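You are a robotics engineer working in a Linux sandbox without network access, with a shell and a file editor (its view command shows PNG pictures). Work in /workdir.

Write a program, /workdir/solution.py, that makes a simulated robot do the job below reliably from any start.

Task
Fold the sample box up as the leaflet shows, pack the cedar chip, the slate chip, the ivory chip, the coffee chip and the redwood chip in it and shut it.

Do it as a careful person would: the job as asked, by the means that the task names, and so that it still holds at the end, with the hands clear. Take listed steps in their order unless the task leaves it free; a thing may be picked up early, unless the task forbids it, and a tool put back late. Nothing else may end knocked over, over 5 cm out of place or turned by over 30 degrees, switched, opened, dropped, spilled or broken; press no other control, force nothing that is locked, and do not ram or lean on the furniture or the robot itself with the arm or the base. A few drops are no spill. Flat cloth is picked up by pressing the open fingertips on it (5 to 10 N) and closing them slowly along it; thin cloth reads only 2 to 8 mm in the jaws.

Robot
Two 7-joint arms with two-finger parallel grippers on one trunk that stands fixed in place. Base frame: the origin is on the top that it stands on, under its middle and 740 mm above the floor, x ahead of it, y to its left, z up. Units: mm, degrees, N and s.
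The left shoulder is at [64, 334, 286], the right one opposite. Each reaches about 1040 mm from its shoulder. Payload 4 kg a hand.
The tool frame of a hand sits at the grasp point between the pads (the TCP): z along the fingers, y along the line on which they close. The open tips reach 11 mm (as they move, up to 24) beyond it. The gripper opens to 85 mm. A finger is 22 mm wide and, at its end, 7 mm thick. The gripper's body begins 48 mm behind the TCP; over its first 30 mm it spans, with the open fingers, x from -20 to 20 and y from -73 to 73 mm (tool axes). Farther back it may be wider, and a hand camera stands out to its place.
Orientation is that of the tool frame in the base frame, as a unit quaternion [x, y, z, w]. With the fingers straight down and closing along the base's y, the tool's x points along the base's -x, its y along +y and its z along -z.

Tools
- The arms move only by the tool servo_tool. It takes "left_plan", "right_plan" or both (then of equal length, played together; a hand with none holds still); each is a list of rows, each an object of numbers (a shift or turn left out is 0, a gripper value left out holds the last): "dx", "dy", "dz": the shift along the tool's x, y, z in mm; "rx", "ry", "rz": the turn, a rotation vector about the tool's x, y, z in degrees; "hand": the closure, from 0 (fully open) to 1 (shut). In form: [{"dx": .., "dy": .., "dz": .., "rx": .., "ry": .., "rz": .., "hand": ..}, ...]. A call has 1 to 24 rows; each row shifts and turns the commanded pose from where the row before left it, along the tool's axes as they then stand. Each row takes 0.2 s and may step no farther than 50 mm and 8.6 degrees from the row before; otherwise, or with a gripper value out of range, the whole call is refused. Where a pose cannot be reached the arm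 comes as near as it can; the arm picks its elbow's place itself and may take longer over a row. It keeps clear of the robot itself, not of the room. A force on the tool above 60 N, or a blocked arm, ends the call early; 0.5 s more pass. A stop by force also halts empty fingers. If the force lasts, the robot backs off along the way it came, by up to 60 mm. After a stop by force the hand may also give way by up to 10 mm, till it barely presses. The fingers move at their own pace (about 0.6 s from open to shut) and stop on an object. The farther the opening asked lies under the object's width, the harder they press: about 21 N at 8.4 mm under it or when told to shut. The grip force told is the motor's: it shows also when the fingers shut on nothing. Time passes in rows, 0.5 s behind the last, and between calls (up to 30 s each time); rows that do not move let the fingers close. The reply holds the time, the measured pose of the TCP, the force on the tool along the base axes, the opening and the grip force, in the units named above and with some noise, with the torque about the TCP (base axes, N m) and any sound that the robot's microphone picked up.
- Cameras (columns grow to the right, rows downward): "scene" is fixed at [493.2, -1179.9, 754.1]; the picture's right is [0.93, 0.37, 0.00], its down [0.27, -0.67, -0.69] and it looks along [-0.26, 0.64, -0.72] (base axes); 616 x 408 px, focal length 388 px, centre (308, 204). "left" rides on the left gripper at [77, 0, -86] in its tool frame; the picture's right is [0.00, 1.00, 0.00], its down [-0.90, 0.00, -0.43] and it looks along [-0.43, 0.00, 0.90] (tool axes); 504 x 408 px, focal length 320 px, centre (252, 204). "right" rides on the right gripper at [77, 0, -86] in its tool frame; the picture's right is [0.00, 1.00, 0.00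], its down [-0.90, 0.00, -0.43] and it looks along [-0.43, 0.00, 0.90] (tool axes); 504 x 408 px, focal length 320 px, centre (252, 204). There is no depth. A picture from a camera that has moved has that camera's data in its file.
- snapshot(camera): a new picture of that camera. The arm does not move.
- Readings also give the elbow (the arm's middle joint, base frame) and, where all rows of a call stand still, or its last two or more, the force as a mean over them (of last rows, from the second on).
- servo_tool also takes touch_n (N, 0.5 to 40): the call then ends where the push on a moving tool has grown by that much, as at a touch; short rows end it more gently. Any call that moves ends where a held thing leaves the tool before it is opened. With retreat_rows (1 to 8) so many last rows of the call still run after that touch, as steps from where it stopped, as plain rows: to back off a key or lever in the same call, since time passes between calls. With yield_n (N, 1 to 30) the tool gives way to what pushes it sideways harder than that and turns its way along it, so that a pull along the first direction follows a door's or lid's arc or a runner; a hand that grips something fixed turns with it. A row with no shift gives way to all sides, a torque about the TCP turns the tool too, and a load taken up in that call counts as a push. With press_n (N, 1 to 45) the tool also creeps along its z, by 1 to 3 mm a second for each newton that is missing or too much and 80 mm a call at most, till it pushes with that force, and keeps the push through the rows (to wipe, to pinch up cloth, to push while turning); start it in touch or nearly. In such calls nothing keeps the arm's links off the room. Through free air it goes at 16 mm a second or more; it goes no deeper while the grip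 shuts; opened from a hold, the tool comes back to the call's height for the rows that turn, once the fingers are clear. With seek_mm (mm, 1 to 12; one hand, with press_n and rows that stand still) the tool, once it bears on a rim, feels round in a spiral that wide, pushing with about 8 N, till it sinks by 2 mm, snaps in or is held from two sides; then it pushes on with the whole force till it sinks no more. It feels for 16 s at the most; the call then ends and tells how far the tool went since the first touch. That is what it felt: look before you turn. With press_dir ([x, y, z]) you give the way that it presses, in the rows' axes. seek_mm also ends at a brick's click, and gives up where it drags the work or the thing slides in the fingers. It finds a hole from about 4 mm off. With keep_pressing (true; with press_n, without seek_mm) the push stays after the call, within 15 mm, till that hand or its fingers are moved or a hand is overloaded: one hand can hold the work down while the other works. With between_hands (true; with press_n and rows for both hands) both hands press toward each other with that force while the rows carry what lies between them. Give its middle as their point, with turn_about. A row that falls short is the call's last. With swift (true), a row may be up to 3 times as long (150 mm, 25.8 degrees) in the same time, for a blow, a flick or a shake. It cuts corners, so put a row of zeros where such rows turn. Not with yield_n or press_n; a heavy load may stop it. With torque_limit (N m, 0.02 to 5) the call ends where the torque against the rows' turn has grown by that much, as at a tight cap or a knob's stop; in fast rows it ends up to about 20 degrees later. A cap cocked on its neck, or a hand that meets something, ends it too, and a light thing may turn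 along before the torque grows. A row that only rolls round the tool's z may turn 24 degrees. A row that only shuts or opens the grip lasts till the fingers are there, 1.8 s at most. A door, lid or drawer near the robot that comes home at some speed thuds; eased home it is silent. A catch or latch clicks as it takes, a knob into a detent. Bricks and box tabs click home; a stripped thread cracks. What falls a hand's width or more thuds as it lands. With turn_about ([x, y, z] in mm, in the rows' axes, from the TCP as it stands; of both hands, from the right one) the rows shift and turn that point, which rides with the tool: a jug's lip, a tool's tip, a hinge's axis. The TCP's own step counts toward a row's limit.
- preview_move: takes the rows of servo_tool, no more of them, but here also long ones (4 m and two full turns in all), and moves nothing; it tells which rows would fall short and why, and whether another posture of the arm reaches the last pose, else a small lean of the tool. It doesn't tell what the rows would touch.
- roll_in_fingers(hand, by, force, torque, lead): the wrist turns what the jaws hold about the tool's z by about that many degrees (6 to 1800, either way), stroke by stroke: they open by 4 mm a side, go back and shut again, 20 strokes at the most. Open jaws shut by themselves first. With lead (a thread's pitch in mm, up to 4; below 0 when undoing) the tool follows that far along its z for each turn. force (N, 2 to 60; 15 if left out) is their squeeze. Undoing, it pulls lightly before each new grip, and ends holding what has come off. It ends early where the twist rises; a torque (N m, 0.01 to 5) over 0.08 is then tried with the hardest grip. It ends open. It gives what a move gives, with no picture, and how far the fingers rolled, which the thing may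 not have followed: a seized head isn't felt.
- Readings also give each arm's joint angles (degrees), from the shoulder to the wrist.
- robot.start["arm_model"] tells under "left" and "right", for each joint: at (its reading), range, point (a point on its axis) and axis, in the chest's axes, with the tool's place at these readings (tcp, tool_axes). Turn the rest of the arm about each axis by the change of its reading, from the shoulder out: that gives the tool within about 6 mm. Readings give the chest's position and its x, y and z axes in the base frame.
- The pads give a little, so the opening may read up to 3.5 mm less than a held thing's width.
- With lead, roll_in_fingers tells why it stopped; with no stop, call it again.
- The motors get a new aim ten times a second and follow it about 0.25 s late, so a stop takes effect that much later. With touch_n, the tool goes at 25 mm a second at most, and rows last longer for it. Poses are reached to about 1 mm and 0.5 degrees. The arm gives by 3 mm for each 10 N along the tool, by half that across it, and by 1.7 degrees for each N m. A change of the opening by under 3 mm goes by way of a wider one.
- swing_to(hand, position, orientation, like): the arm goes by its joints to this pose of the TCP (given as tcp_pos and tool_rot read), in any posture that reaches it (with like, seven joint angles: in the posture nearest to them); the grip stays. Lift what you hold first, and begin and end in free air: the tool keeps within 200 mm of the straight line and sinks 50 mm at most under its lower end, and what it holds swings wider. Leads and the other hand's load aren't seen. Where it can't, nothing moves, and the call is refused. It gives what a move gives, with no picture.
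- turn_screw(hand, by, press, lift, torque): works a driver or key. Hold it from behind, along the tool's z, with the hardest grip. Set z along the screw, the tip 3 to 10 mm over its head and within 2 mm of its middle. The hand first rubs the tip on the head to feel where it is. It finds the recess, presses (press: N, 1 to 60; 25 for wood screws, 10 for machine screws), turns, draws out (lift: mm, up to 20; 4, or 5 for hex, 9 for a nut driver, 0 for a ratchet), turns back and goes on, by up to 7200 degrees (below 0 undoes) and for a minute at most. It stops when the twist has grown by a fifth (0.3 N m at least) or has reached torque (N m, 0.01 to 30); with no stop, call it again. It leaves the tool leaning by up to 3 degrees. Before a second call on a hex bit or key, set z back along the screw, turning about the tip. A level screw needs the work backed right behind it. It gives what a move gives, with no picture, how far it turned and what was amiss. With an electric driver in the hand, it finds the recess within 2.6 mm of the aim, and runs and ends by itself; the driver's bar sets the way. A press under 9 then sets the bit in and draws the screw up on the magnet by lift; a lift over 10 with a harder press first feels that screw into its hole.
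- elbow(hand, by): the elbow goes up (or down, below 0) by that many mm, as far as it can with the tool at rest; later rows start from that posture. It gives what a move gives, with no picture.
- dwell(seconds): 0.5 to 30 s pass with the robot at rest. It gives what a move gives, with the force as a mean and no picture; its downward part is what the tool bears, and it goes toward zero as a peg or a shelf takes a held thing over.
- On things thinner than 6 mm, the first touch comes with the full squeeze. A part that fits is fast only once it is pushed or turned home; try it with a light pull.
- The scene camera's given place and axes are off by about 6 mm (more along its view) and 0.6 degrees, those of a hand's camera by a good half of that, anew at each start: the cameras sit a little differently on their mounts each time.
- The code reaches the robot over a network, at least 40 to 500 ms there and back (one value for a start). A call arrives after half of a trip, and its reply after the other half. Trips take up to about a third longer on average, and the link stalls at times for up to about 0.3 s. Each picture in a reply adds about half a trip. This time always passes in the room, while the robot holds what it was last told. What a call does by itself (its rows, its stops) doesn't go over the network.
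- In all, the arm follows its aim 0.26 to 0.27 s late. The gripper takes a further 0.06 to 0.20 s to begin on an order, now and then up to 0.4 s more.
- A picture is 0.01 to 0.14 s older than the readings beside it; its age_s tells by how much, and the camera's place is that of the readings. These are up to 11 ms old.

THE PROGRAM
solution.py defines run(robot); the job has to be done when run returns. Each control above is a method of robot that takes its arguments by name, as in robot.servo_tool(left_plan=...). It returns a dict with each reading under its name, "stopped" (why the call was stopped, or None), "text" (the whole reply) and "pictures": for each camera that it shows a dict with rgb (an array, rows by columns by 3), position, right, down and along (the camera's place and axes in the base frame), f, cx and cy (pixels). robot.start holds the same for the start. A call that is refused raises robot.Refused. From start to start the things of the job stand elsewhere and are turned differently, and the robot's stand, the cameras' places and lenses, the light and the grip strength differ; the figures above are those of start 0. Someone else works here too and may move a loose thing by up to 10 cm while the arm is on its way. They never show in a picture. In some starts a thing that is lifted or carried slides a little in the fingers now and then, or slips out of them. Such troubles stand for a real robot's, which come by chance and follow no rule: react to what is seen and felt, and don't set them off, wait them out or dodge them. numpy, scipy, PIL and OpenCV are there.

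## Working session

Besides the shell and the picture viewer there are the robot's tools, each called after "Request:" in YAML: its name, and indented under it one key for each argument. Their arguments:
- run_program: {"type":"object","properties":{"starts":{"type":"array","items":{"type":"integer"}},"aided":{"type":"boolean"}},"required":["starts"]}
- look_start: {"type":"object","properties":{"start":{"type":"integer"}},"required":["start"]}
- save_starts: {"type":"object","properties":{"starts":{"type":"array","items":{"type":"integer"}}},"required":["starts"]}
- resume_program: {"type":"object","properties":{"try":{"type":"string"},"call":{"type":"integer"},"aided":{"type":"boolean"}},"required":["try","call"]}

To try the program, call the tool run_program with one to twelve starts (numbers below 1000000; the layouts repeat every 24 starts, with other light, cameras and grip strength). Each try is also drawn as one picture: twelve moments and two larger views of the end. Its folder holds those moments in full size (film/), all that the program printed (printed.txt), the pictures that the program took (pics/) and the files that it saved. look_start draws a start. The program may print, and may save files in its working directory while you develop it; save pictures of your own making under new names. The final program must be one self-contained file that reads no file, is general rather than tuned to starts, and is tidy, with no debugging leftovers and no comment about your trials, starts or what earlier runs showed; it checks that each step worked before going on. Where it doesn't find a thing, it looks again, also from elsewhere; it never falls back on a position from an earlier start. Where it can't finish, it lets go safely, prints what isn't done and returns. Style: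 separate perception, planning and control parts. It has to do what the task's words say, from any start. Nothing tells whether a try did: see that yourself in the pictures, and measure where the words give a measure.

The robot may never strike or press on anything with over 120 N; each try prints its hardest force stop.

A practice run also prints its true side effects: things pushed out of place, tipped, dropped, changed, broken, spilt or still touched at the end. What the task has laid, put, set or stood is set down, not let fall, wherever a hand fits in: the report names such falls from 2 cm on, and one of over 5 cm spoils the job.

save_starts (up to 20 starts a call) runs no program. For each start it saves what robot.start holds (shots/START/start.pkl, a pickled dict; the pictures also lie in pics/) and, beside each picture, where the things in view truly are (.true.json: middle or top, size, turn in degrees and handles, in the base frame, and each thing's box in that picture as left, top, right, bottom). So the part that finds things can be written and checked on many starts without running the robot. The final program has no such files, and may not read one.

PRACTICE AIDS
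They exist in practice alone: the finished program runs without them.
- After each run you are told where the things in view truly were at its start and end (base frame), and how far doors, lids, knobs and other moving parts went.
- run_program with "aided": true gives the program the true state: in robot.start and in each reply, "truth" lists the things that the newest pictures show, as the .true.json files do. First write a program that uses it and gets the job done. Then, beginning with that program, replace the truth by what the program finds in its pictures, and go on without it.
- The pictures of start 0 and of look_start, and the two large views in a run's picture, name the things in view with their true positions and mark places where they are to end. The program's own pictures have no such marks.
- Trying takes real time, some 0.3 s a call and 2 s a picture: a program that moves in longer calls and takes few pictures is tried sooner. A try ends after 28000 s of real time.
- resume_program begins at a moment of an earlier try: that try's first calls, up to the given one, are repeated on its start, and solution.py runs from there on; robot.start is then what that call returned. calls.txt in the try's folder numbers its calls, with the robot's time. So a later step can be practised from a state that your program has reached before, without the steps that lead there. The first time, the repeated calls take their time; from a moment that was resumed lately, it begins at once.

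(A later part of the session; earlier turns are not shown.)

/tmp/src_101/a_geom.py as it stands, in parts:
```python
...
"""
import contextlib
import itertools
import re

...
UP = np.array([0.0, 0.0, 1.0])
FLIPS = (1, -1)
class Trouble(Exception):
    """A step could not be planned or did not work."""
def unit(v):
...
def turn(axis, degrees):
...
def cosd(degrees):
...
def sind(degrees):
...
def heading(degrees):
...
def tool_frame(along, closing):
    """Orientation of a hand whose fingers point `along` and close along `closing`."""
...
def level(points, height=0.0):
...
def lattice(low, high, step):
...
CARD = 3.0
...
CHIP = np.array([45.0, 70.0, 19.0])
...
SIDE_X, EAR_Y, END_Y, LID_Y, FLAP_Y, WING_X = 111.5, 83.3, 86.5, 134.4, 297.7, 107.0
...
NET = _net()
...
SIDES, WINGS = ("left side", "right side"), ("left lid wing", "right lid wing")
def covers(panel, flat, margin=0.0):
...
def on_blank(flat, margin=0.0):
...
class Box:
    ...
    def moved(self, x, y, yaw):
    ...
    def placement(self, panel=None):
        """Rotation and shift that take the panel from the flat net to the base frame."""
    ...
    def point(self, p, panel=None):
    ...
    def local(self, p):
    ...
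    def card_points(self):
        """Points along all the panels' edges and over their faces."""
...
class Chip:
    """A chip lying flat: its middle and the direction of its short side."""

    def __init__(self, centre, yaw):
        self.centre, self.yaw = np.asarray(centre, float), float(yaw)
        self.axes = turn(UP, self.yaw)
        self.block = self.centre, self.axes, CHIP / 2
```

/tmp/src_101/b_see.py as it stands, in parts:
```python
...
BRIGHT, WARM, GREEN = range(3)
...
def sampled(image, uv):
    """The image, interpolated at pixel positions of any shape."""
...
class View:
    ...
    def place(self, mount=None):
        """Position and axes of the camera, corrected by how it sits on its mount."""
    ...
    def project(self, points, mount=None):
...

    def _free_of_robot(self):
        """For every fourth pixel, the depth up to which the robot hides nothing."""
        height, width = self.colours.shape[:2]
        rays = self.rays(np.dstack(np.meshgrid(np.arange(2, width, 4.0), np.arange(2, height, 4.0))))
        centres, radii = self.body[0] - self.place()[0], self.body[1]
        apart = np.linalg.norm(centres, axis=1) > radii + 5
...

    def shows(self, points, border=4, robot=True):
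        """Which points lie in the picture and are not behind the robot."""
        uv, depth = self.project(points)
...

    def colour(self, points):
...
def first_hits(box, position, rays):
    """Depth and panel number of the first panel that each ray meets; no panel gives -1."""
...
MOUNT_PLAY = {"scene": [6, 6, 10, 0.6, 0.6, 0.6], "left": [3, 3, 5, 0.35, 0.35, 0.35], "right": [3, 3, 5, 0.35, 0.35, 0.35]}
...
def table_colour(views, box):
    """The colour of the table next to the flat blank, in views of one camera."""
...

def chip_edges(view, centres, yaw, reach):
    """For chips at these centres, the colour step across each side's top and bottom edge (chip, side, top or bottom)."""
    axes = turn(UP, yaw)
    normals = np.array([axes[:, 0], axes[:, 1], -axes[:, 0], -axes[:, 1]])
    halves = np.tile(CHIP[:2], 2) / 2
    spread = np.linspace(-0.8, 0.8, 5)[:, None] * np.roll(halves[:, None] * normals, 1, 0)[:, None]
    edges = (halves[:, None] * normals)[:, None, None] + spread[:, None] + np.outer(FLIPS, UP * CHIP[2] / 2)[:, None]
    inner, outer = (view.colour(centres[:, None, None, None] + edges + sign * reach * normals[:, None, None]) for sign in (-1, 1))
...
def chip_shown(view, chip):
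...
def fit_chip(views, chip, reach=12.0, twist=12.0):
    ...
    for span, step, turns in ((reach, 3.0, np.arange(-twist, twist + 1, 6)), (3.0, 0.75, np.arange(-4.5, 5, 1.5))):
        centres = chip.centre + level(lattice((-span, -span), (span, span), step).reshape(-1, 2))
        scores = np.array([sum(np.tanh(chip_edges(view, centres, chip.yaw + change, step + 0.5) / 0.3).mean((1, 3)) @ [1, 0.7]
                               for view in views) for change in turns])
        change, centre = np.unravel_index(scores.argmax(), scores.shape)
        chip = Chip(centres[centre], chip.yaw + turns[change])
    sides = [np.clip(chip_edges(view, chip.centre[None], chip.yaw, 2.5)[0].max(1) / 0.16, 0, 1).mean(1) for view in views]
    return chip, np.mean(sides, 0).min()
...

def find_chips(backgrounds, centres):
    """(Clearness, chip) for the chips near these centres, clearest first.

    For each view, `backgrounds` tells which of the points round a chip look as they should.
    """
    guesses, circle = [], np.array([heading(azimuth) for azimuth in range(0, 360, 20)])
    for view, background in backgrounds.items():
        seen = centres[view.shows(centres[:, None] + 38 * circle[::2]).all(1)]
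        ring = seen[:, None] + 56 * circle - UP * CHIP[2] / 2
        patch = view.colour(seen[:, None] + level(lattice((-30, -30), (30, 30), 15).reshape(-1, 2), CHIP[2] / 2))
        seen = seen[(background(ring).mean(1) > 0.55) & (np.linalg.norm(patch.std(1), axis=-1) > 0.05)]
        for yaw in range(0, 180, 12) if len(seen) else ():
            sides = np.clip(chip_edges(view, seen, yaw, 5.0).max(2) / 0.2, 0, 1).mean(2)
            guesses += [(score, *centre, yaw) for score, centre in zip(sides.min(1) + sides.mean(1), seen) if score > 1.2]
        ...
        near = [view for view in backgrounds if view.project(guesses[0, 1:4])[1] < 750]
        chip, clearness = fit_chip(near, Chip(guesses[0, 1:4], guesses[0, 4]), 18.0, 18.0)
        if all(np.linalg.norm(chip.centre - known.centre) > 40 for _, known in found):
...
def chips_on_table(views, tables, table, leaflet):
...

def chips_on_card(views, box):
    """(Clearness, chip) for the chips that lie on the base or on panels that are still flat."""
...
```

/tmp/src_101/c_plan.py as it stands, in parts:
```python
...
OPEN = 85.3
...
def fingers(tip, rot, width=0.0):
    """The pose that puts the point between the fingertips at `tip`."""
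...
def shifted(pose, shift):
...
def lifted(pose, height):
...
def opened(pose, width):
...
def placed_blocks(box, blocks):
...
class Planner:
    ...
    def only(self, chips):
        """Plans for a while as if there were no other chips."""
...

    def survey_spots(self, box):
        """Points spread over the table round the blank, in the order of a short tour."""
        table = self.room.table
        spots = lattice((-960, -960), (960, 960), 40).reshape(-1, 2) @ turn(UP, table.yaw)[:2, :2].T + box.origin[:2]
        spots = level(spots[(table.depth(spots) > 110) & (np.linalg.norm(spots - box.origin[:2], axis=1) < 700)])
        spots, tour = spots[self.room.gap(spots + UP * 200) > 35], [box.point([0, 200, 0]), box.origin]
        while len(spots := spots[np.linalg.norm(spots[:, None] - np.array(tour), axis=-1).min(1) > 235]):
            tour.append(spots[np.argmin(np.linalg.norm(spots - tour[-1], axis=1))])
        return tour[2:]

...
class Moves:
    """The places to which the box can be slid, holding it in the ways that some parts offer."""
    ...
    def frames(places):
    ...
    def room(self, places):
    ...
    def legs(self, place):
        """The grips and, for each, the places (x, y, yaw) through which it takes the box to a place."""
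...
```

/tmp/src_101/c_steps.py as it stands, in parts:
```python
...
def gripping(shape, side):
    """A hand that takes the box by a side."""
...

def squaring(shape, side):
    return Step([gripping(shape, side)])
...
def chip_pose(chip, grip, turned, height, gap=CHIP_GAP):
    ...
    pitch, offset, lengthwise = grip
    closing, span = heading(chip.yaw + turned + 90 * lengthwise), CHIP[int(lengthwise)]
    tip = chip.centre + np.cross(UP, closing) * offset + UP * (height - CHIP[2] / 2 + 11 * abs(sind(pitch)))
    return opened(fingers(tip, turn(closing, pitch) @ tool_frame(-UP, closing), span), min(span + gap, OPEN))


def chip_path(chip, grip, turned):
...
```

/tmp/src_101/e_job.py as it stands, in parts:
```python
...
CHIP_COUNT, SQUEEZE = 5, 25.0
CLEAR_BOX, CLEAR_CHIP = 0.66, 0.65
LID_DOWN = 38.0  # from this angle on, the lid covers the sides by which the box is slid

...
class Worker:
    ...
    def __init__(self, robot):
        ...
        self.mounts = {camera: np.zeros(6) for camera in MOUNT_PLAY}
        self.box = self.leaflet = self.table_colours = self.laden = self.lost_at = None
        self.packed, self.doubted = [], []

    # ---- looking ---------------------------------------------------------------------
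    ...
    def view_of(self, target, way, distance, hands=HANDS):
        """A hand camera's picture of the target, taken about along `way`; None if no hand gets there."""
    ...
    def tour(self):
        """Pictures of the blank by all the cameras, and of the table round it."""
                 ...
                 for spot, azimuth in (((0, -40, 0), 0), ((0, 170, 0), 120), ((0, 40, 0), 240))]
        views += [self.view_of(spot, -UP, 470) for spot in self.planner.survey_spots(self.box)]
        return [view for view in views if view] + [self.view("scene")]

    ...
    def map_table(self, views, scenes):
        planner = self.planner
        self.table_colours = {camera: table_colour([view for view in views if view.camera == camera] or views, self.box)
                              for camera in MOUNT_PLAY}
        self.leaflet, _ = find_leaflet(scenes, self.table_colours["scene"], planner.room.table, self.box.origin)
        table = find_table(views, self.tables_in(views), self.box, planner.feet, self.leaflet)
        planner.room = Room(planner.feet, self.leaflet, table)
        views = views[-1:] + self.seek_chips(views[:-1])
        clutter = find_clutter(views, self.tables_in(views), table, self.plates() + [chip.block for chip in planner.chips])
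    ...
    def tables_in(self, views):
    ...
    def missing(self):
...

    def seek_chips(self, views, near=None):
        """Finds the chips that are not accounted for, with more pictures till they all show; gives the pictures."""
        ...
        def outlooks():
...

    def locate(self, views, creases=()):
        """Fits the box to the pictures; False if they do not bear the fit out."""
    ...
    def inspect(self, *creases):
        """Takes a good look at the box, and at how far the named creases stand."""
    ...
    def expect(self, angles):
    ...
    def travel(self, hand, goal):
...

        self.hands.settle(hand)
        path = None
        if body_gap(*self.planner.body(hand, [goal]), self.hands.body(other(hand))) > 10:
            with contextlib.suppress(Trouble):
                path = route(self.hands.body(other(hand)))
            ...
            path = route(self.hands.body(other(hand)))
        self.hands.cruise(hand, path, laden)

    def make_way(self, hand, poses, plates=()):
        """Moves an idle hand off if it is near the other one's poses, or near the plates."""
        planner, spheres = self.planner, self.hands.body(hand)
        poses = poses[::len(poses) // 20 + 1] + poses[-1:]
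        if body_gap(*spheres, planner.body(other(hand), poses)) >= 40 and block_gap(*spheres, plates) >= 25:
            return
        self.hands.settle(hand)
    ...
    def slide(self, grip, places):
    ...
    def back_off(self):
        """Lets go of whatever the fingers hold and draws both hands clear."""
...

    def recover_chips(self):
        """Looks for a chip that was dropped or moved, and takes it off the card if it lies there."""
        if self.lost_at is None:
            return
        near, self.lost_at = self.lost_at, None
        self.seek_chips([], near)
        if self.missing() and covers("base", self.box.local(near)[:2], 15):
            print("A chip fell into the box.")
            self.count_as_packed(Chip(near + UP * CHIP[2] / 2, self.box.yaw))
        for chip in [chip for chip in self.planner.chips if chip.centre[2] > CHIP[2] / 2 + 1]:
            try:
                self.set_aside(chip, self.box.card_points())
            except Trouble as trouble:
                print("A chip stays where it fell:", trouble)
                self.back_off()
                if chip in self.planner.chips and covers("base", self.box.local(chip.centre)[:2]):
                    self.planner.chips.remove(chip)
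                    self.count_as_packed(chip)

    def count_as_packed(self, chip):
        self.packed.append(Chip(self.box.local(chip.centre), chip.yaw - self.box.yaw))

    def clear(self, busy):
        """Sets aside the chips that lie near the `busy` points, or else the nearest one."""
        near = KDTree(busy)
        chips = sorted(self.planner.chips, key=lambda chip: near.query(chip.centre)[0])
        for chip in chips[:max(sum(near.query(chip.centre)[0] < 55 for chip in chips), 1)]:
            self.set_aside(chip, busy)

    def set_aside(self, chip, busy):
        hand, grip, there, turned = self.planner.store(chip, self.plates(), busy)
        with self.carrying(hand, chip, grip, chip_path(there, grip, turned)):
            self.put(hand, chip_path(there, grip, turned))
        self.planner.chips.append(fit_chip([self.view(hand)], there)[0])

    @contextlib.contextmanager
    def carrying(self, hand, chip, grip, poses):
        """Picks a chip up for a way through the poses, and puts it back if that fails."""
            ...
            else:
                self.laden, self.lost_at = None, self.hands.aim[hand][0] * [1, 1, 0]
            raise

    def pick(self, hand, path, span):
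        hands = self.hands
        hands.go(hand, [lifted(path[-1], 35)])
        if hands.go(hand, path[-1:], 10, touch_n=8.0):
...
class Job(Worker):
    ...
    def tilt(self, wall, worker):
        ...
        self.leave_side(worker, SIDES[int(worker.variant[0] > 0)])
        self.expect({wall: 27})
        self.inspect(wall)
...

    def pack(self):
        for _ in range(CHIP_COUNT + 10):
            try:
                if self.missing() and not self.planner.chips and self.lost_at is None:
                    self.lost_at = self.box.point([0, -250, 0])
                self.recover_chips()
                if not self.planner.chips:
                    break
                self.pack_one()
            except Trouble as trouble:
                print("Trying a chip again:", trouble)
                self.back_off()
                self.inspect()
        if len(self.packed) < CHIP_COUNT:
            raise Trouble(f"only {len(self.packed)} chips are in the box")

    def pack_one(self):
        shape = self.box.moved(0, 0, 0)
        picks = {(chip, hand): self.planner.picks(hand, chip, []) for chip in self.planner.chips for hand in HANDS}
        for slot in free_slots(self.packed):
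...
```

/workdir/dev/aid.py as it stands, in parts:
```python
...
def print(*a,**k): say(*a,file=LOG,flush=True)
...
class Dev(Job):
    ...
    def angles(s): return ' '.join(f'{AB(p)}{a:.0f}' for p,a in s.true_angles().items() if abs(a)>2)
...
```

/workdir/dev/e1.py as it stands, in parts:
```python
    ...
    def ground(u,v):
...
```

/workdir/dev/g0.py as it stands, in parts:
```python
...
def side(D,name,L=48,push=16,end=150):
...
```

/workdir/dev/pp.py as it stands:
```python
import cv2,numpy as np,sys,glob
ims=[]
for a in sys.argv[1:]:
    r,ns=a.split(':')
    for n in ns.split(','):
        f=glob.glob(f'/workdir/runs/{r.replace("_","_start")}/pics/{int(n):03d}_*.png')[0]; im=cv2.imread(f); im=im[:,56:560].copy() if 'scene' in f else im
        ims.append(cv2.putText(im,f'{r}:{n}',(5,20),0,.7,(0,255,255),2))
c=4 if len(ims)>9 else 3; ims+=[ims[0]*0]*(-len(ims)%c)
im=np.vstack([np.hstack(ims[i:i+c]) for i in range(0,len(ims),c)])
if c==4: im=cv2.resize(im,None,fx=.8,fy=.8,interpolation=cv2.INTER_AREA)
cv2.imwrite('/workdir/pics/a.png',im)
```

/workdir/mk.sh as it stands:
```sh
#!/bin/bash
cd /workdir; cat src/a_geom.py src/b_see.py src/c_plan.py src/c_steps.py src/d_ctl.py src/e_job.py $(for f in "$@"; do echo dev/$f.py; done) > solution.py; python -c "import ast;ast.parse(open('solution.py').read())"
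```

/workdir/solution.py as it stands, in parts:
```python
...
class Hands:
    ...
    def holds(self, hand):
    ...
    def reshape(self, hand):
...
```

View /workdir/pics/b.png

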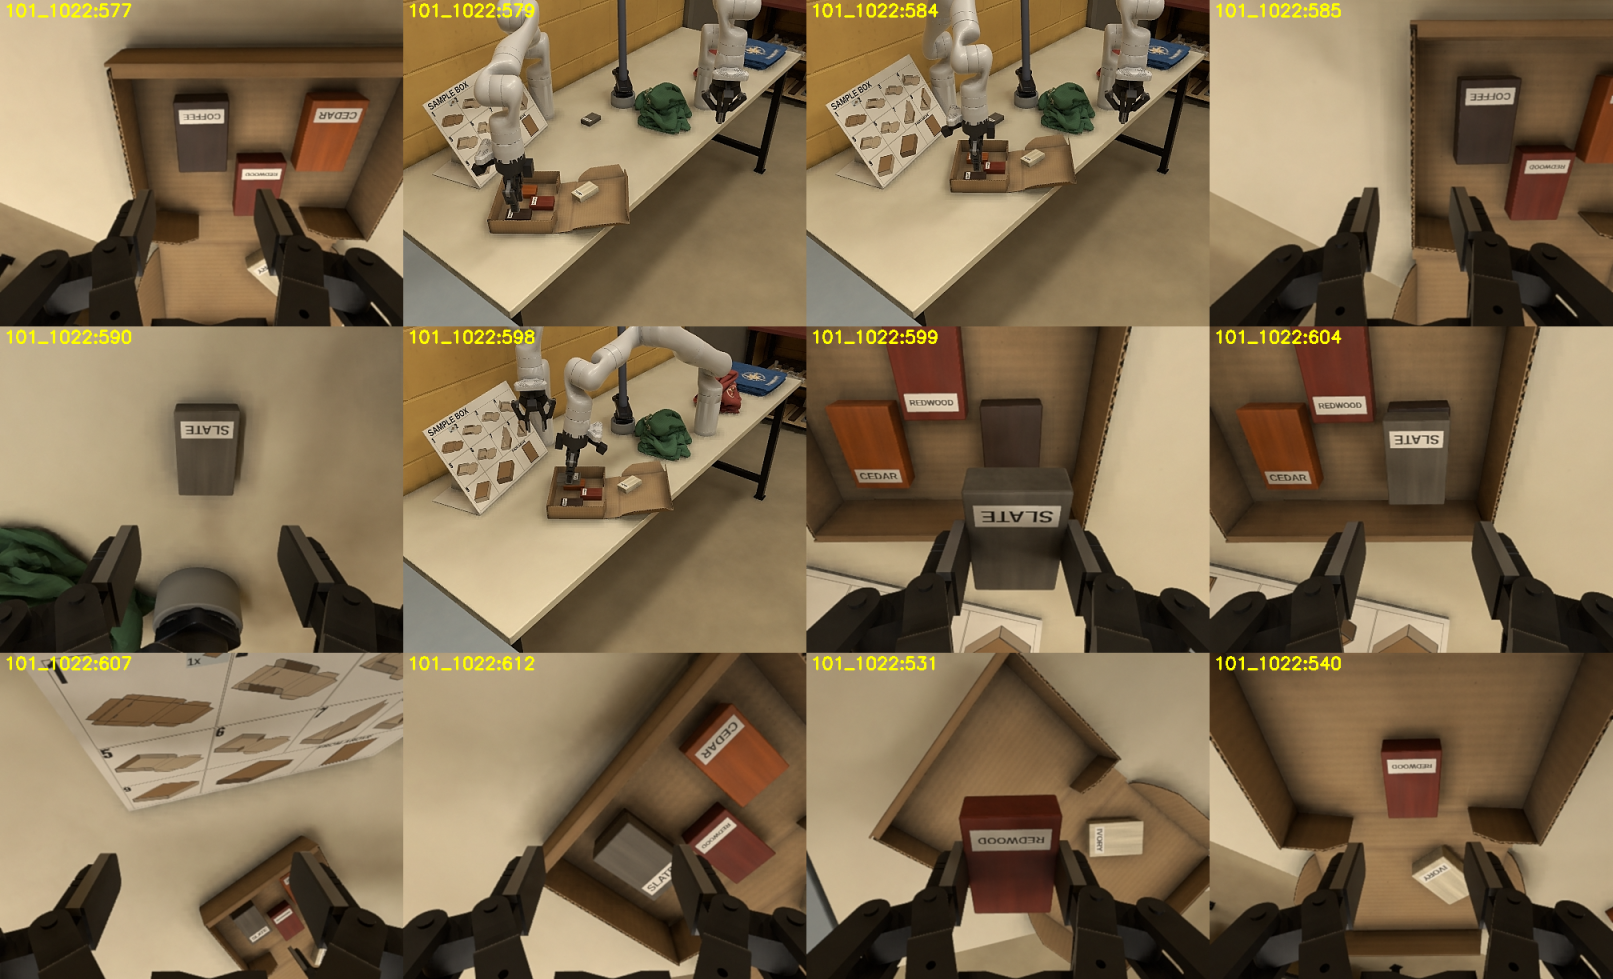

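View /workdir/pics/a.png

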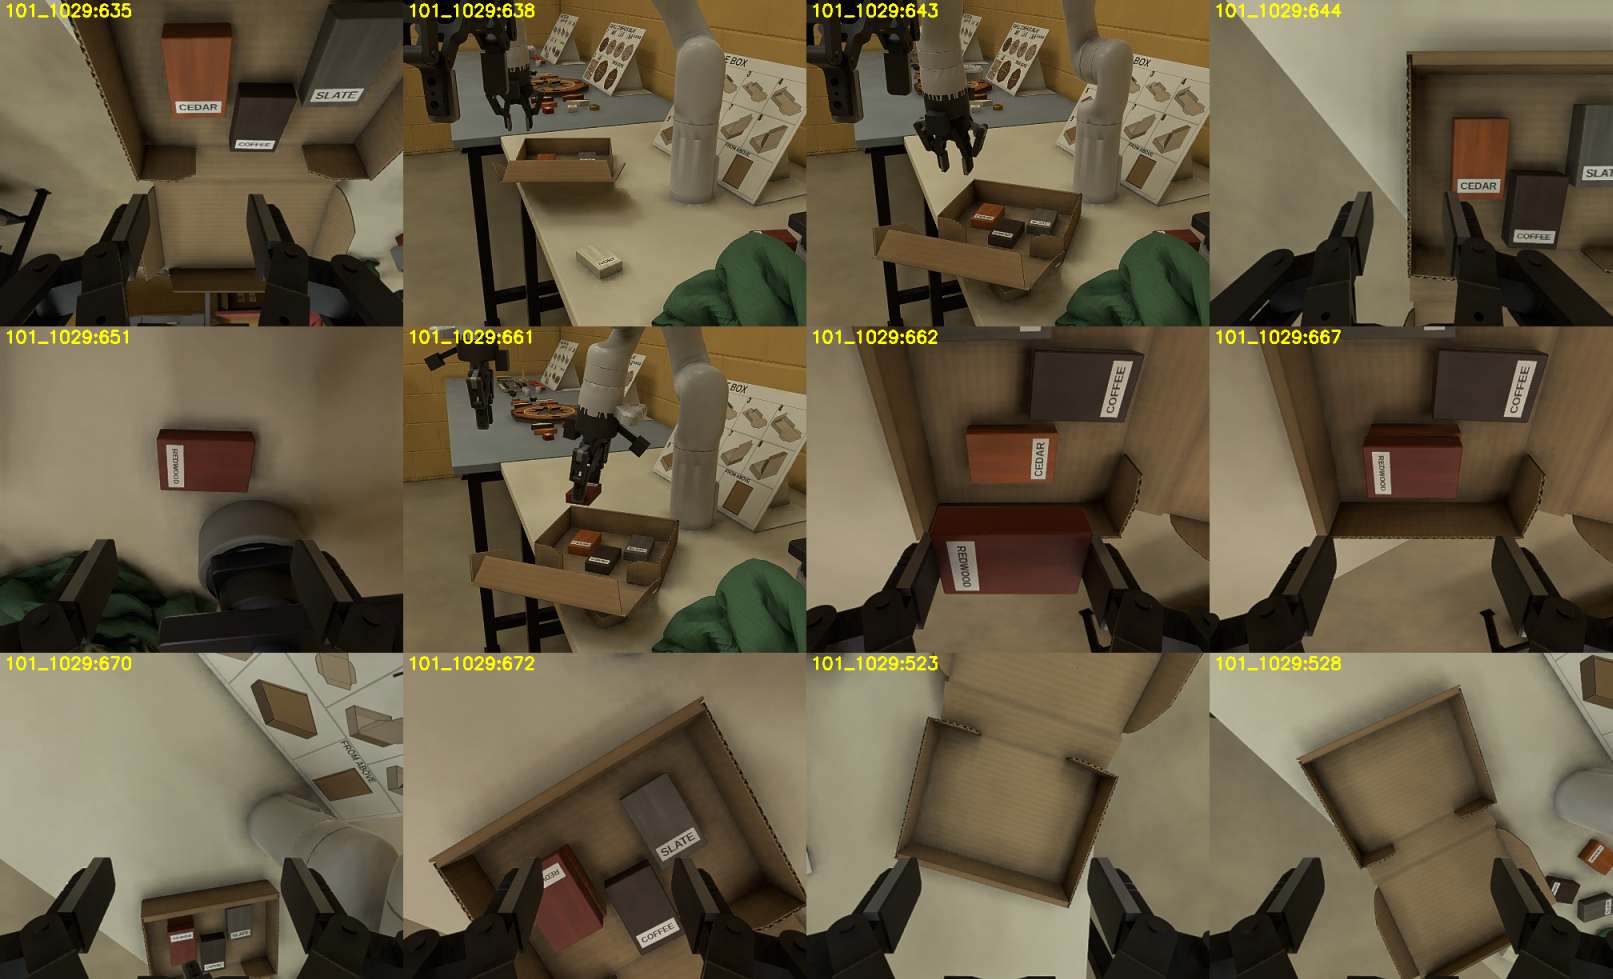

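```bash
cd /workdir; python dev/pp.py 101_1029:490,493,502,513,514,532,534,537,540,544,547,553,556,559,563,572; awk '$1>=465&&$1<560{printf "%s %s; ",$1,substr($4,1,5)}' runs/101_start1029/calls.txt; grep -l "left the tool" runs/*/log.txt | wc -l; ls runs/*/log.txt | wc -l; grep -h "Trying a chip" runs/09[0-9]*/log.txt | cut -c1-90 | sort | uniq -c | sort -rn | head -20; ls runs/099_start*/seek*.pkl runs/098*/seek*.pkl | wc -l
```

```text
465 swing; 466 servo; 467 swing; 468 servo; 469 swing; 470 servo; 471 snaps; 472 servo; 473 servo; 474 servo; 475 servo; 476 swing; 477 servo; 478 servo; 479 swing; 480 servo; 481 swing; 482 snaps; 483 snaps; 484 servo; 485 servo; 486 servo; 487 servo; 488 servo; 489 servo; 490 swing; 491 servo; 492 snaps; 493 snaps; 494 servo; 495 servo; 496 swing; 497 snaps; 498 servo; 499 servo; 500 swing; 501 snaps; 502 servo; 503 snaps; 504 servo; 505 servo; 506 snaps; 507 servo; 508 servo; 509 snaps; 510 servo; 511 servo; 512 snaps; 513 servo; 514 servo; 515 snaps; 516 servo; 517 swing; 518 servo; 519 servo; 520 swing; 521 snaps; 522 servo; 523 servo; 524 snaps; 525 servo; 526 servo; 527 snaps; 528 servo; 529 servo; 530 swing; 531 snaps; 532 servo; 533 servo; 534 swing; 535 servo; 536 swing; 537 servo; 538 swing; 539 snaps; 540 servo; 541 servo; 542 servo; 543 servo; 544 servo; 545 servo; 546 swing; 547 servo; 548 swing; 549 servo; 550 snaps; 551 snaps; 552 servo; 553 servo; 554 servo; 555 servo; 556 snaps; 557 servo; 558 swing; 559 servo; 34
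53
     13 Trying a chip again: the chip is not to be seen where it was
     11 Trying a chip again: the chip is not where it was
      9 Trying a chip again: the fingers did not get the chip
      1 Trying a chip again: the move of the right hand ended early: stopped in row 10 (right hand
      1 Trying a chip again: the move of the right hand ended early: stopped in row 1 (right hand)
      1 Trying a chip again: the move of the left hand ended early: stopped in row 4 (left hand): 
      1 Trying a chip again: a finger came down on something beside the chip
15ls: cannot access 'runs/098*/seek*.pkl': No such file or directory
```

View /workdir/pics/a.png

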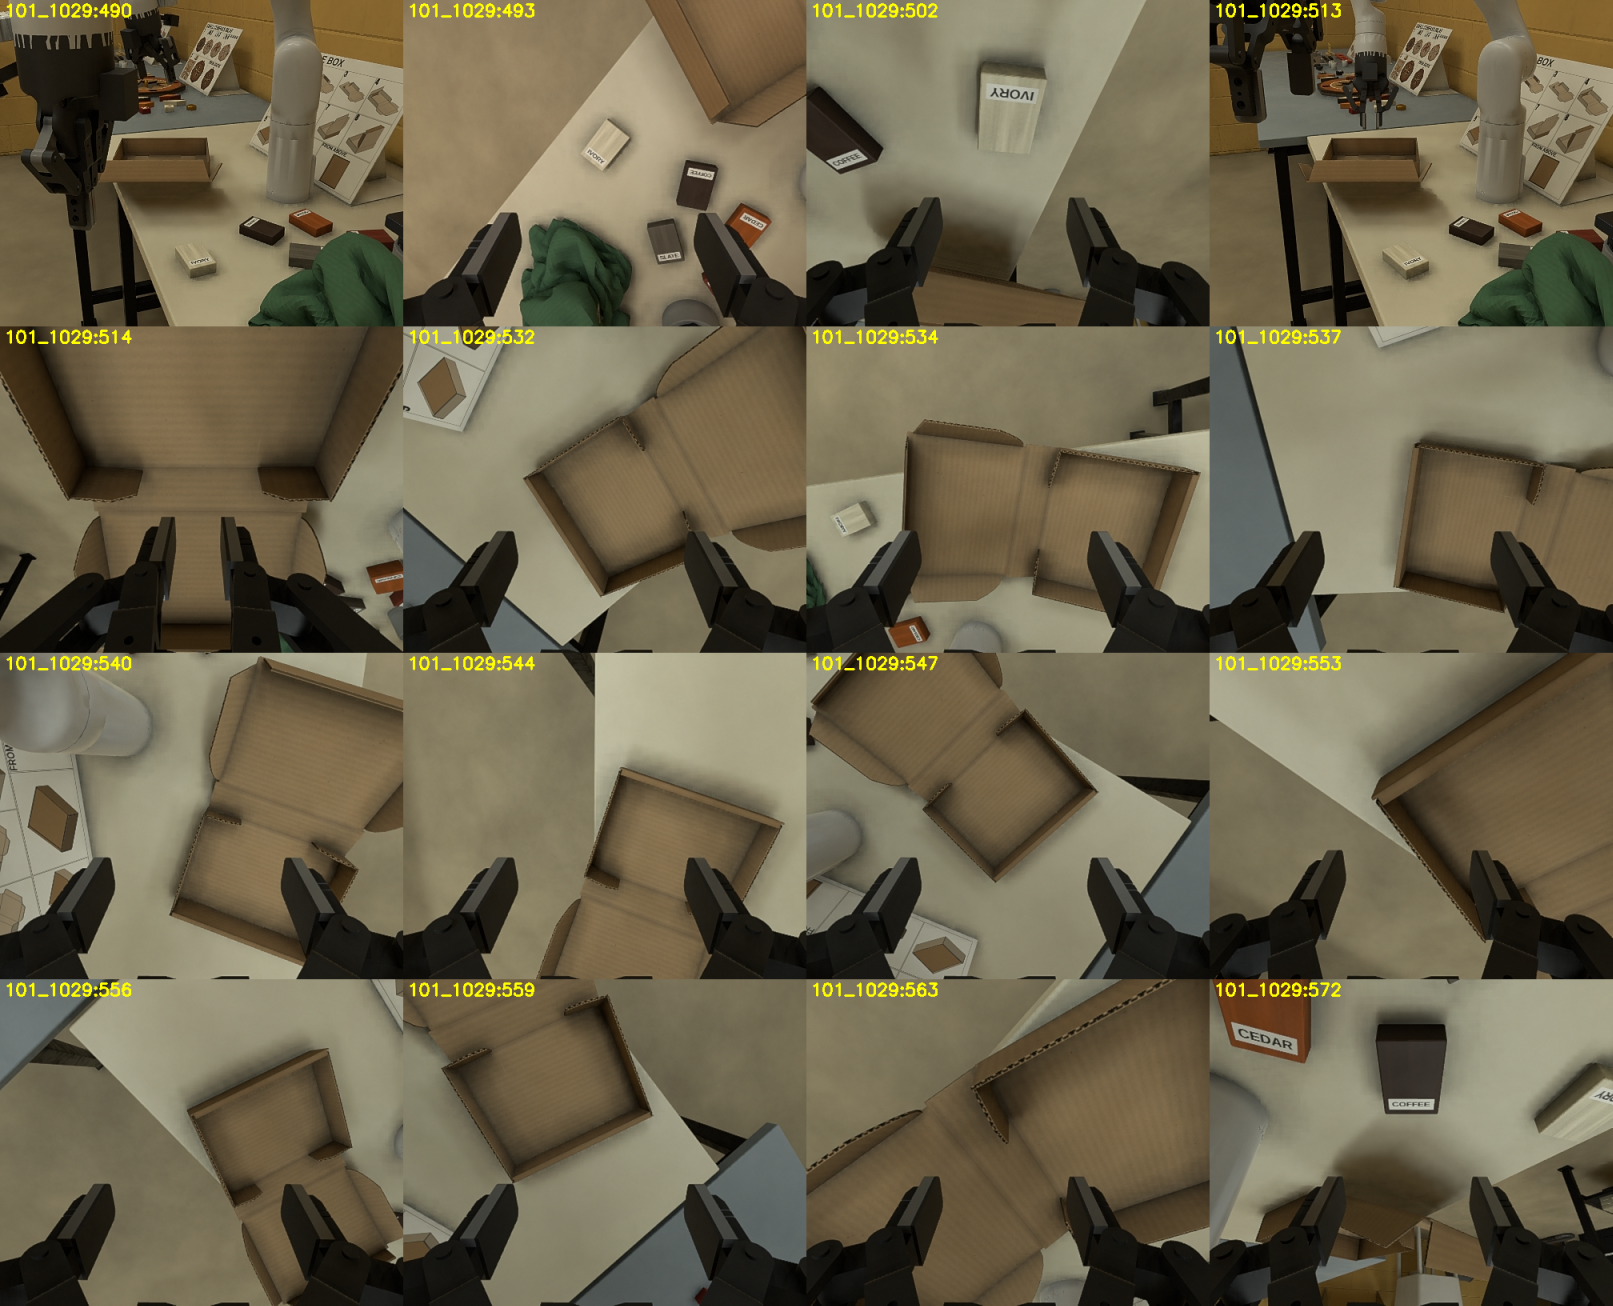

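```bash
cd /workdir; python - <<'E'
def edit(p,*pairs):
    s=open(p).read()
    for a,b in pairs:
        assert s.count(a)==1,(p,a,s.count(a)); s=s.replace(a,b)
    open(p,'w').write(s)
edit('src/a_geom.py',('import contextlib\n','import contextlib\nimport copy\n'),
('''    """A chip lying flat: its middle and the direction of its short side."""

    def __init__(self, centre, yaw):
        self.centre, self.yaw = np.asarray(centre, float), float(yaw)
        self.axes = turn(UP, self.yaw)
''','''    """A chip lying flat: its middle, the direction of its short side, and how the ground under it is tipped."""

    def __init__(self, centre, yaw, ground=np.eye(3)):
        self.centre, self.yaw, self.ground = np.asarray(centre, float), float(yaw), ground
        self.axes = ground @ turn(UP, self.yaw)
'''))
edit('src/b_see.py',
('''    def _free_of_robot(self):
        """For every fourth pixel, the depth up to which the robot hides nothing."""
        height, width = self.colours.shape[:2]
        rays = self.rays(np.dstack(np.meshgrid(np.arange(2, width, 4.0), np.arange(2, height, 4.0))))
''','''    def _coarse_rays(self):
        height, width = self.colours.shape[:2]
        return self.rays(np.dstack(np.meshgrid(np.arange(2, width, 4.0), np.arange(2, height, 4.0))))

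    def _free_of_robot(self):
        """For every fourth pixel, the depth up to which the robot hides nothing."""
        rays = self._coarse_rays()
'''),
('''    def shows(self, points, border=4, robot=True):
''','''    def past(self, box):
        """The same view, which does not show what lies behind the box either."""
        view, (depths, _) = copy.copy(self), first_hits(box, self.place()[0], self._coarse_rays().reshape(-1, 3))
        view.free = np.minimum(self.free, depths.reshape(self.free.shape))
        return view

    def shows(self, points, border=4, robot=True):
'''),
('''def chip_edges(view, centres, yaw, reach):''','''def chip_edges(view, centres, axes, reach):'''),
('''    axes = turn(UP, yaw)
    normals = np.array([axes[:, 0]''','''    normals = np.array([axes[:, 0]'''),
('np.outer(FLIPS, UP * CHIP[2] / 2)[:, None]','np.outer(FLIPS, axes[:, 2] * CHIP[2] / 2)[:, None]'),
('''        centres = chip.centre + level(lattice((-span, -span), (span, span), step).reshape(-1, 2))
        scores = np.array([sum(np.tanh(chip_edges(view, centres, chip.yaw + change, step + 0.5) / 0.3).mean((1, 3)) @ [1, 0.7]
                               for view in views) for change in turns])
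        change, centre = np.unravel_index(scores.argmax(), scores.shape)
        chip = Chip(centres[centre], chip.yaw + turns[change])
    sides = [np.clip(chip_edges(view, chip.centre[None], chip.yaw, 2.5)''','''        centres = chip.centre + level(lattice((-span, -span), (span, span), step).reshape(-1, 2)) @ chip.ground.T
        scores = np.array([sum(np.tanh(chip_edges(view, centres, axes, step + 0.5) / 0.3).mean((1, 3)) @ [1, 0.7]
                               for view in views) for axes in (chip.axes @ turn(UP, change) for change in turns)])
        change, centre = np.unravel_index(scores.argmax(), scores.shape)
        chip = Chip(centres[centre], chip.yaw + turns[change], chip.ground)
    sides = [np.clip(chip_edges(view, chip.centre[None], chip.axes, 2.5)'''),
('''def find_chips(backgrounds, centres):
    """(Clearness, chip) for the chips near these centres, clearest first.
''','''def find_chips(backgrounds, centres, ground=np.eye(3)):
    """(Clearness, chip) for the chips near these centres, clearest first.
'''),
('''np.array([heading(azimuth) for azimuth in range(0, 360, 20)])
    for view, background''','''np.array([ground @ heading(azimuth) for azimuth in range(0, 360, 20)])
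    square = level(lattice((-30, -30), (30, 30), 15).reshape(-1, 2), CHIP[2] / 2) @ ground.T
    for view, background'''),
('''        ring = seen[:, None] + 56 * circle - UP * CHIP[2] / 2
        patch = view.colour(seen[:, None] + level(lattice((-30, -30), (30, 30), 15).reshape(-1, 2), CHIP[2] / 2))
''','''        ring, patch = seen[:, None] + 56 * circle - ground[:, 2] * CHIP[2] / 2, view.colour(seen[:, None] + square)
'''),
('chip_edges(view, seen, yaw, 5.0)','chip_edges(view, seen, ground @ turn(UP, yaw), 5.0)'),
('Chip(guesses[0, 1:4], guesses[0, 4]), 18.0','Chip(guesses[0, 1:4], guesses[0, 4], ground), 18.0'),
)
s=open('src/b_see.py').read(); s=s[:s.index('def chips_on_card')]+'''def card_colour(views, box):
    """The colour of the flat blank, in views of one camera."""
    flat = lattice((-160, -190), (160, 340), 10).reshape(-1, 2)
    points = box.point(level(flat[on_blank(flat, -10)], CARD))
    return np.median(np.concatenate([view.colour(points)[view.shows(points)] for view in views]), 0)


def explained(view, card, blocks):
    """For each pixel, 1 where it has the card's colour or shows one of the blocks, else 0."""
    off = view.colours - card
    mask = ((abs(off[..., WARM] - 0.08) < 0.26) & (abs(off[..., GREEN]) < 0.15)).astype(np.float32)
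    for middle, axes, half in blocks:
        uv, depth = view.project(middle + list(itertools.product(FLIPS, repeat=3)) * (half + 2) @ axes.T)
        if depth.min() > 30:
            cv2.fillConvexPoly(mask, cv2.convexHull(uv.astype(np.int32)), 1.0)
    return mask


def chips_on_card(views, cards, box, packed):
    """(Clearness, chip) for the chips, other than the `packed` blocks, that lie level with the base or with the lid."""
    backgrounds = {view: lambda points, view=view, mask=explained(view, card, packed): sampled(mask, view.project(points)[0]) > 0.5
                   for view, card in zip(views, cards)}
    flat, found = lattice((-160, -190), (160, 340), 7).reshape(-1, 2), []
    for carrier in ("base", "lid"):
        rot = box.placement(carrier)[0]
        under = [covers(panel, flat) for panel in NET if box.placement(panel)[0][:, 2] @ rot[:, 2] > 0.995]
        centres = box.point(level(flat[np.any(under, 0)], CARD + CHIP[2] / 2), carrier)
        found += find_chips(backgrounds, centres, rot @ box.axes.T)

    def foreign(chip):
        top = chip.centre + level(lattice((-15, -28), (15, 28), 5).reshape(-1, 2), CHIP[2] / 2) @ chip.axes.T
        return min((backgrounds[view](top).mean() for view in views if chip_shown(view, chip)), default=1) < 0.25

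    return [(clearness, chip) for clearness, chip in found if foreign(chip)]
'''
open('src/b_see.py','w').write(s)
edit('src/c_plan.py',
('''    def survey_spots(self, box):
        """Points spread over the table round the blank, in the order of a short tour."""
        table = self.room.table
''','''    def survey_spots(self, box, seen, spacing):
        """Points spread over the table round the box, away from those `seen`, in the order of a short tour."""
        table = self.room.table
'''),
('''35], [box.point([0, 200, 0]), box.origin]
''','''35], list(seen)
'''),('.min(1) > 235]):','.min(1) > spacing]):'),('return tour[2:]','return tour[len(seen):]'))
edit('src/c_steps.py',
('''    closing, span = heading(chip.yaw + turned + 90 * lengthwise), CHIP[int(lengthwise)]
    tip = chip.centre + np.cross(UP, closing) * offset + UP * (height - CHIP[2] / 2 + 11 * abs(sind(pitch)))
    return opened(fingers(tip, turn(closing, pitch) @ tool_frame(-UP, closing), span), min(span + gap, OPEN))
''','''    closing, up, span = chip.axes @ heading(turned + 90 * lengthwise), chip.axes[:, 2], CHIP[int(lengthwise)]
    tip = chip.centre + np.cross(up, closing) * offset + up * (height - CHIP[2] / 2 + 11 * abs(sind(pitch)))
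    return opened(fingers(tip, turn(closing, pitch) @ tool_frame(-up, closing), span), min(span + gap, OPEN))
'''),
('''def squaring(shape, side):''','''def uncovering(planner, box, spot):
    """The legs of a slide that takes the box away from a spot and bares the table under the lid, pushing nothing there."""
    hidden = [Chip(box.point([x, y, CHIP[2] / 2]), box.yaw) for x in (-75, 0, 75) for y in (200, 270)]
    with planner.only(planner.chips + hidden):
        moves = Moves(planner, box, [gripping(box.moved(0, 0, 0), side) for side in SIDES], True, 40.0)
        origin, axes = moves.frames(moves.places)
        spine = origin + np.array([0, 120, 240])[:, None] * axes[:, None, :, 1]
        apart = [np.linalg.norm((spine - point)[..., :2], axis=-1).min(1) for point in (spot, box.point([0, 220, 0]))]
        return moves.legs(np.argmin(moves.costs - 0.3 * np.minimum(apart, 260).sum(0)))


def squaring(shape, side):'''))
s=open('src/e_job.py').read()
def cut(a,b,new):
    global s
    i=s.index(a); j=s.index(b,i); s=s[:i]+new+s[j:]
cut('    def seek_chips(','    def locate(','''    def outlooks(self, middle):
        """Targets, directions and distances for pictures round a point, and then of all the table."""
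        near = [(middle + reach * heading(azimuth), 0.25 * heading(azimuth + 90) - UP, 400)
                for reach, azimuth in ((0, 0), (60, 180), *((140, azimuth) for azimuth in (45, 225, 135, 315)))]
        return near + [(spot, -UP, 450) for spot in self.planner.survey_spots(self.box, [middle], 170)]

    def note_chips(self, known, found):
        """Takes the clearest finds, other than the known and the packed chips, for those that are missing."""
        chips, packed = list(known), [self.box.point(chip.centre) for chip in self.packed]
        for clearness, chip in sorted(found, key=lambda entry: -entry[0]):
            places = packed + [listed.centre for listed in chips]
            if clearness > CLEAR_CHIP and all(np.linalg.norm((chip.centre - place)[:2]) > 38 for place in places):
                chips.append(chip)
        self.planner.chips = chips[:CHIP_COUNT - len(packed)]

    def survey_chips(self, views):
        """Finds the chips on the table, with more pictures till they all show; gives the pictures."""
        def find():
            self.note_chips([], chips_on_table(views, self.tables_in(views), self.planner.room.table, self.leaflet))

        find()
        for outlook in self.outlooks(np.mean([chip.centre for chip in self.planner.chips] or [self.box.origin], 0)):
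            if self.missing() and (view := self.view_of(*outlook)):
                views = views + [view]
                find()
        return views

    def seek_chips(self, near):
        """Looks for the missing chips on the table and on the card, beginning round a point."""
        views, packed = [], placed_blocks(self.box, [chip.block for chip in self.packed])
        for outlook in self.outlooks(near):
            if self.missing() and (view := self.view_of(*outlook)):
                views = views[-2:] + [view]
                found = chips_on_table([view.past(self.box) for view in views], self.tables_in(views),
                                       self.planner.room.table, self.leaflet)
                found += chips_on_card(views, [self.card_colours[view.camera] for view in views], self.box, packed)
                self.note_chips(self.planner.chips, found)

''')
cut('    def recover_chips(','    def count_as_packed(','''    def recover_chips(self):
        """Looks for a chip that was dropped or moved, also under the lid, and takes it off the card if it lies there."""
        if self.lost_at is None:
            return
        near, self.lost_at = self.lost_at, None
        in_box, lid_up = self.box.local(near), self.box.angles["back wall"] > 5
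        if lid_up:
            self.inspect("back wall")
        self.seek_chips(near)
        if self.missing() and lid_up:
            for grip, places in uncovering(self.planner, self.box, near):
                self.slide(grip, places)
            self.seek_chips(near)
        if self.missing() and self.dropped and covers("base", in_box[:2], 15):
            print("A chip that fell over the box shows nowhere else; it is taken to lie among the others.")
            self.packed.append(Chip(in_box + UP * (CARD + CHIP[2] / 2), 0))
        self.dropped = False
        for chip in [chip for chip in self.planner.chips if chip.centre[2] > CHIP[2] / 2 + 1]:
            self.take_off_card(chip)

    def take_off_card(self, chip):
        try:
            self.set_aside(chip, self.box.card_points())
        except Trouble as trouble:
            print("A chip was not taken off the card:", trouble)
            self.back_off()
            if chip in self.planner.chips and covers("base", self.box.local(chip.centre)[:2]):
                self.planner.chips.remove(chip)
                self.count_as_packed(chip)
        self.inspect("back wall")

''')
cut('    def pack(self):','    def pack_one(','''    def pack(self):
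        failures = 0
        while len(self.packed) < CHIP_COUNT:
            try:
                self.recover_chips()
                if self.planner.chips:
                    self.pack_one()
                elif self.missing():
                    self.lost_at = self.box.point([0, LID_Y, 0]) if self.lost_at is None else self.lost_at
                    raise Trouble("it is not to be found")
            except Trouble as trouble:
                failures += 1
                if failures > 10:
                    raise Trouble(f"only {len(self.packed)} chips are in the box: {trouble}")
                print("Trying a chip again:", trouble)
                self.back_off()
                self.inspect()

''')
open('src/e_job.py','w').write(s)
edit('src/e_job.py',
('''        self.box = self.leaflet = self.table_colours = self.laden = self.lost_at = None
        self.packed, self.doubted = [], []
''','''        self.box = self.leaflet = self.laden = self.lost_at = None
        self.table_colours, self.card_colours = {}, {}
        self.packed, self.doubted, self.dropped = [], [], False
'''),
('''        views += [self.view_of(spot, -UP, 470) for spot in self.planner.survey_spots(self.box)]
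''','''        spots = self.planner.survey_spots(self.box, [self.box.point([0, 200, 0]), self.box.origin], 235)
        views += [self.view_of(spot, -UP, 470) for spot in spots]
'''),
('''        self.table_colours = {camera: table_colour([view for view in views if view.camera == camera] or views, self.box)
                              for camera in MOUNT_PLAY}
''','''        for camera in MOUNT_PLAY:
            own = [view for view in views if view.camera == camera] or views
            self.table_colours[camera], self.card_colours[camera] = table_colour(own, self.box), card_colour(own, self.box)
'''),
('self.seek_chips(views[:-1])','self.survey_chips(views[:-1])'),
('''        self.hands.settle(hand)
        path = None
''','''        self.hands.settle(hand)
        self.check_load()
        path = None
'''),
('''        self.hands.cruise(hand, path, laden)

''','''        self.hands.cruise(hand, path, laden)
        self.check_load()

    def check_load(self):
        if self.laden and not self.hands.holds(self.laden):
            raise Trouble("the chip has left the fingers")

'''),
('''        with self.carrying(hand, chip, grip, chip_path(there, grip, turned)):
''','''        with self.carrying(hand, chip, grip, chip_path(there, grip, turned)):
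            if chip.ground[2, 2] < cosd(3):
                self.expect({"back wall": max(self.box.angles["back wall"], LID_SPRUNG)})
'''),
('''                self.laden, self.lost_at = None, self.hands.aim[hand][0] * [1, 1, 0]
''','''                self.laden, self.dropped, self.lost_at = None, True, self.hands.aim[hand][0] * [1, 1, 0]
'''),
('hands.go(hand, [lifted(path[-1], 35)])','hands.go(hand, [shifted(path[-1], 35 * unit(path[0][0] - path[-1][0]))])'),
('self.expect({wall: 27})','self.expect({wall: WALL_SPRUNG})'),
('LID_DOWN = 38.0','WALL_SPRUNG = 27.0  # the angle to which a creased end wall springs back when nothing lies on it\nLID_DOWN = 38.0'),
('LID_SPRUNG','WALL_SPRUNG'))
E
./mk.sh; python -c "import ast;ast.parse(open('/workdir/solution.py').read())"; ls runs/099_start*/state*.pkl | wc -l; for d in runs/099_start*; do echo $d $(grep -E "pack_one|packed|seek" $d/log.txt | sed -E 's/ +/ /g' | cut -c1-22 | tr '\n' ';'); done
```

```text
378
runs/099_start102 [457] pack_one; [474-476] seek [ 370.;[476] pack_one; [494] packed [ 1.1 39;[494] pack_one; [514] packed [-51.7 -;[514] pack_one; [535] packed [ 51.3 -;[535] pack_one; [556] packed [ 51.4 -;[556] pack_one; [578] packed [-52. -1;
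runs/099_start127 [454] pack_one; [475] packed [-0.3 34;[475] pack_one; [495] packed [52.2 -3;[495] pack_one; [520] packed [51.2 -3;[520] pack_one; [536-539] seek [ 202.;[539] pack_one; [559] packed [-0.3 34;[559] pack_one;[573] pack_one;[598] pack_one;[615] pack_one;[633] pack_one;[650] pack_one;[668] pack_one;[685] pack_one;[704] pack_one;[722] pack_one; raise Trouble(f"only ;
runs/099_start140 [530] pack_one; [545-549] seek [ 344.;[549] pack_one; [568] packed [-0.3 35;[568] pack_one; [597] packed [-53.4 -;[597] pack_one; [628] packed [ 52.4 -;[628] pack_one; [656] packed [ 53.9 -;[656] pack_one; [676] packed [-53. -1;
runs/099_start33 [57-69] seek None 14 ; [141-144] seek [ 40.1;[579] pack_one; [599] packed [-0.2 37;[599] pack_one; [634] packed [-53.2 -;[634] pack_one; [657] packed [ 51.4 -;[657] pack_one; [680] packed [ 49.9 -;[680] pack_one; [713] packed [-53. -1;
runs/099_start35 [446] pack_one; [460-463] seek [ 170.;[463] pack_one; [483] packed [ 1. 40.;[483] pack_one; [503] packed [-49.8 -;[503] pack_one; [527] packed [ 55.7 -;[527] pack_one; [549] packed [ 55.1 -;[549] pack_one; [582] packed [-48.4 -;
runs/099_start36 [53-64] seek None 15 ;[514] pack_one; [540] packed [ 1.3 37;[540] pack_one; [565] packed [-54.2 -;[565] pack_one; [590] packed [ 53. -1;[590] pack_one; [616] packed [ 54. -1;[616] pack_one; [643] packed [-48.6 -;
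runs/099_start38 [582] pack_one; [592-597] seek [385.2;[597] pack_one; [610-613] seek [386.5;[613] pack_one; [628-630] seek [385. ;[630] pack_one; [650] packed [-0.1 35;[650] pack_one; [669] packed [-55.8 -;[669] pack_one; [703] packed [ 53.2 -;[703] pack_one; [720] packed [ 52.8 -;[720] pack_one; [749] packed [-54. -9;
runs/099_start39 [92-98] seek [ 183. -;[526] pack_one; [564] packed [ 0.7 38;[564] pack_one; [590] packed [-55.3 -;[590] pack_one; [608] packed [ 53.3 -;[608] pack_one; [622-625] seek [ 183.;[625] pack_one; [643] packed [ 53. -1;[643] pack_one; [651-653] seek [ 223.;[653] pack_one; [671] packed [-53.3 -;
runs/099_start40 [510] pack_one; [529] packed [ 0. 38.;[529] pack_one; [547] packed [ 48.5 -;[547] pack_one; [563] packed [-53.8 -;[563] pack_one; [571-573] seek [ 282.;[573] pack_one; [587] packed [-53.8 -;[587] pack_one; [605] packed [ 47. -1;
runs/099_start41 [459] pack_one; [494] packed [ 1. 38.;[494] pack_one; [518] packed [-49. -1;[518] pack_one; [541] packed [ 50.6 -;[541] pack_one; [555-563] seek [284.8;[563] pack_one; [587] packed [ 47.7 -;[587] pack_one; [618] packed [-49.3 -;
```

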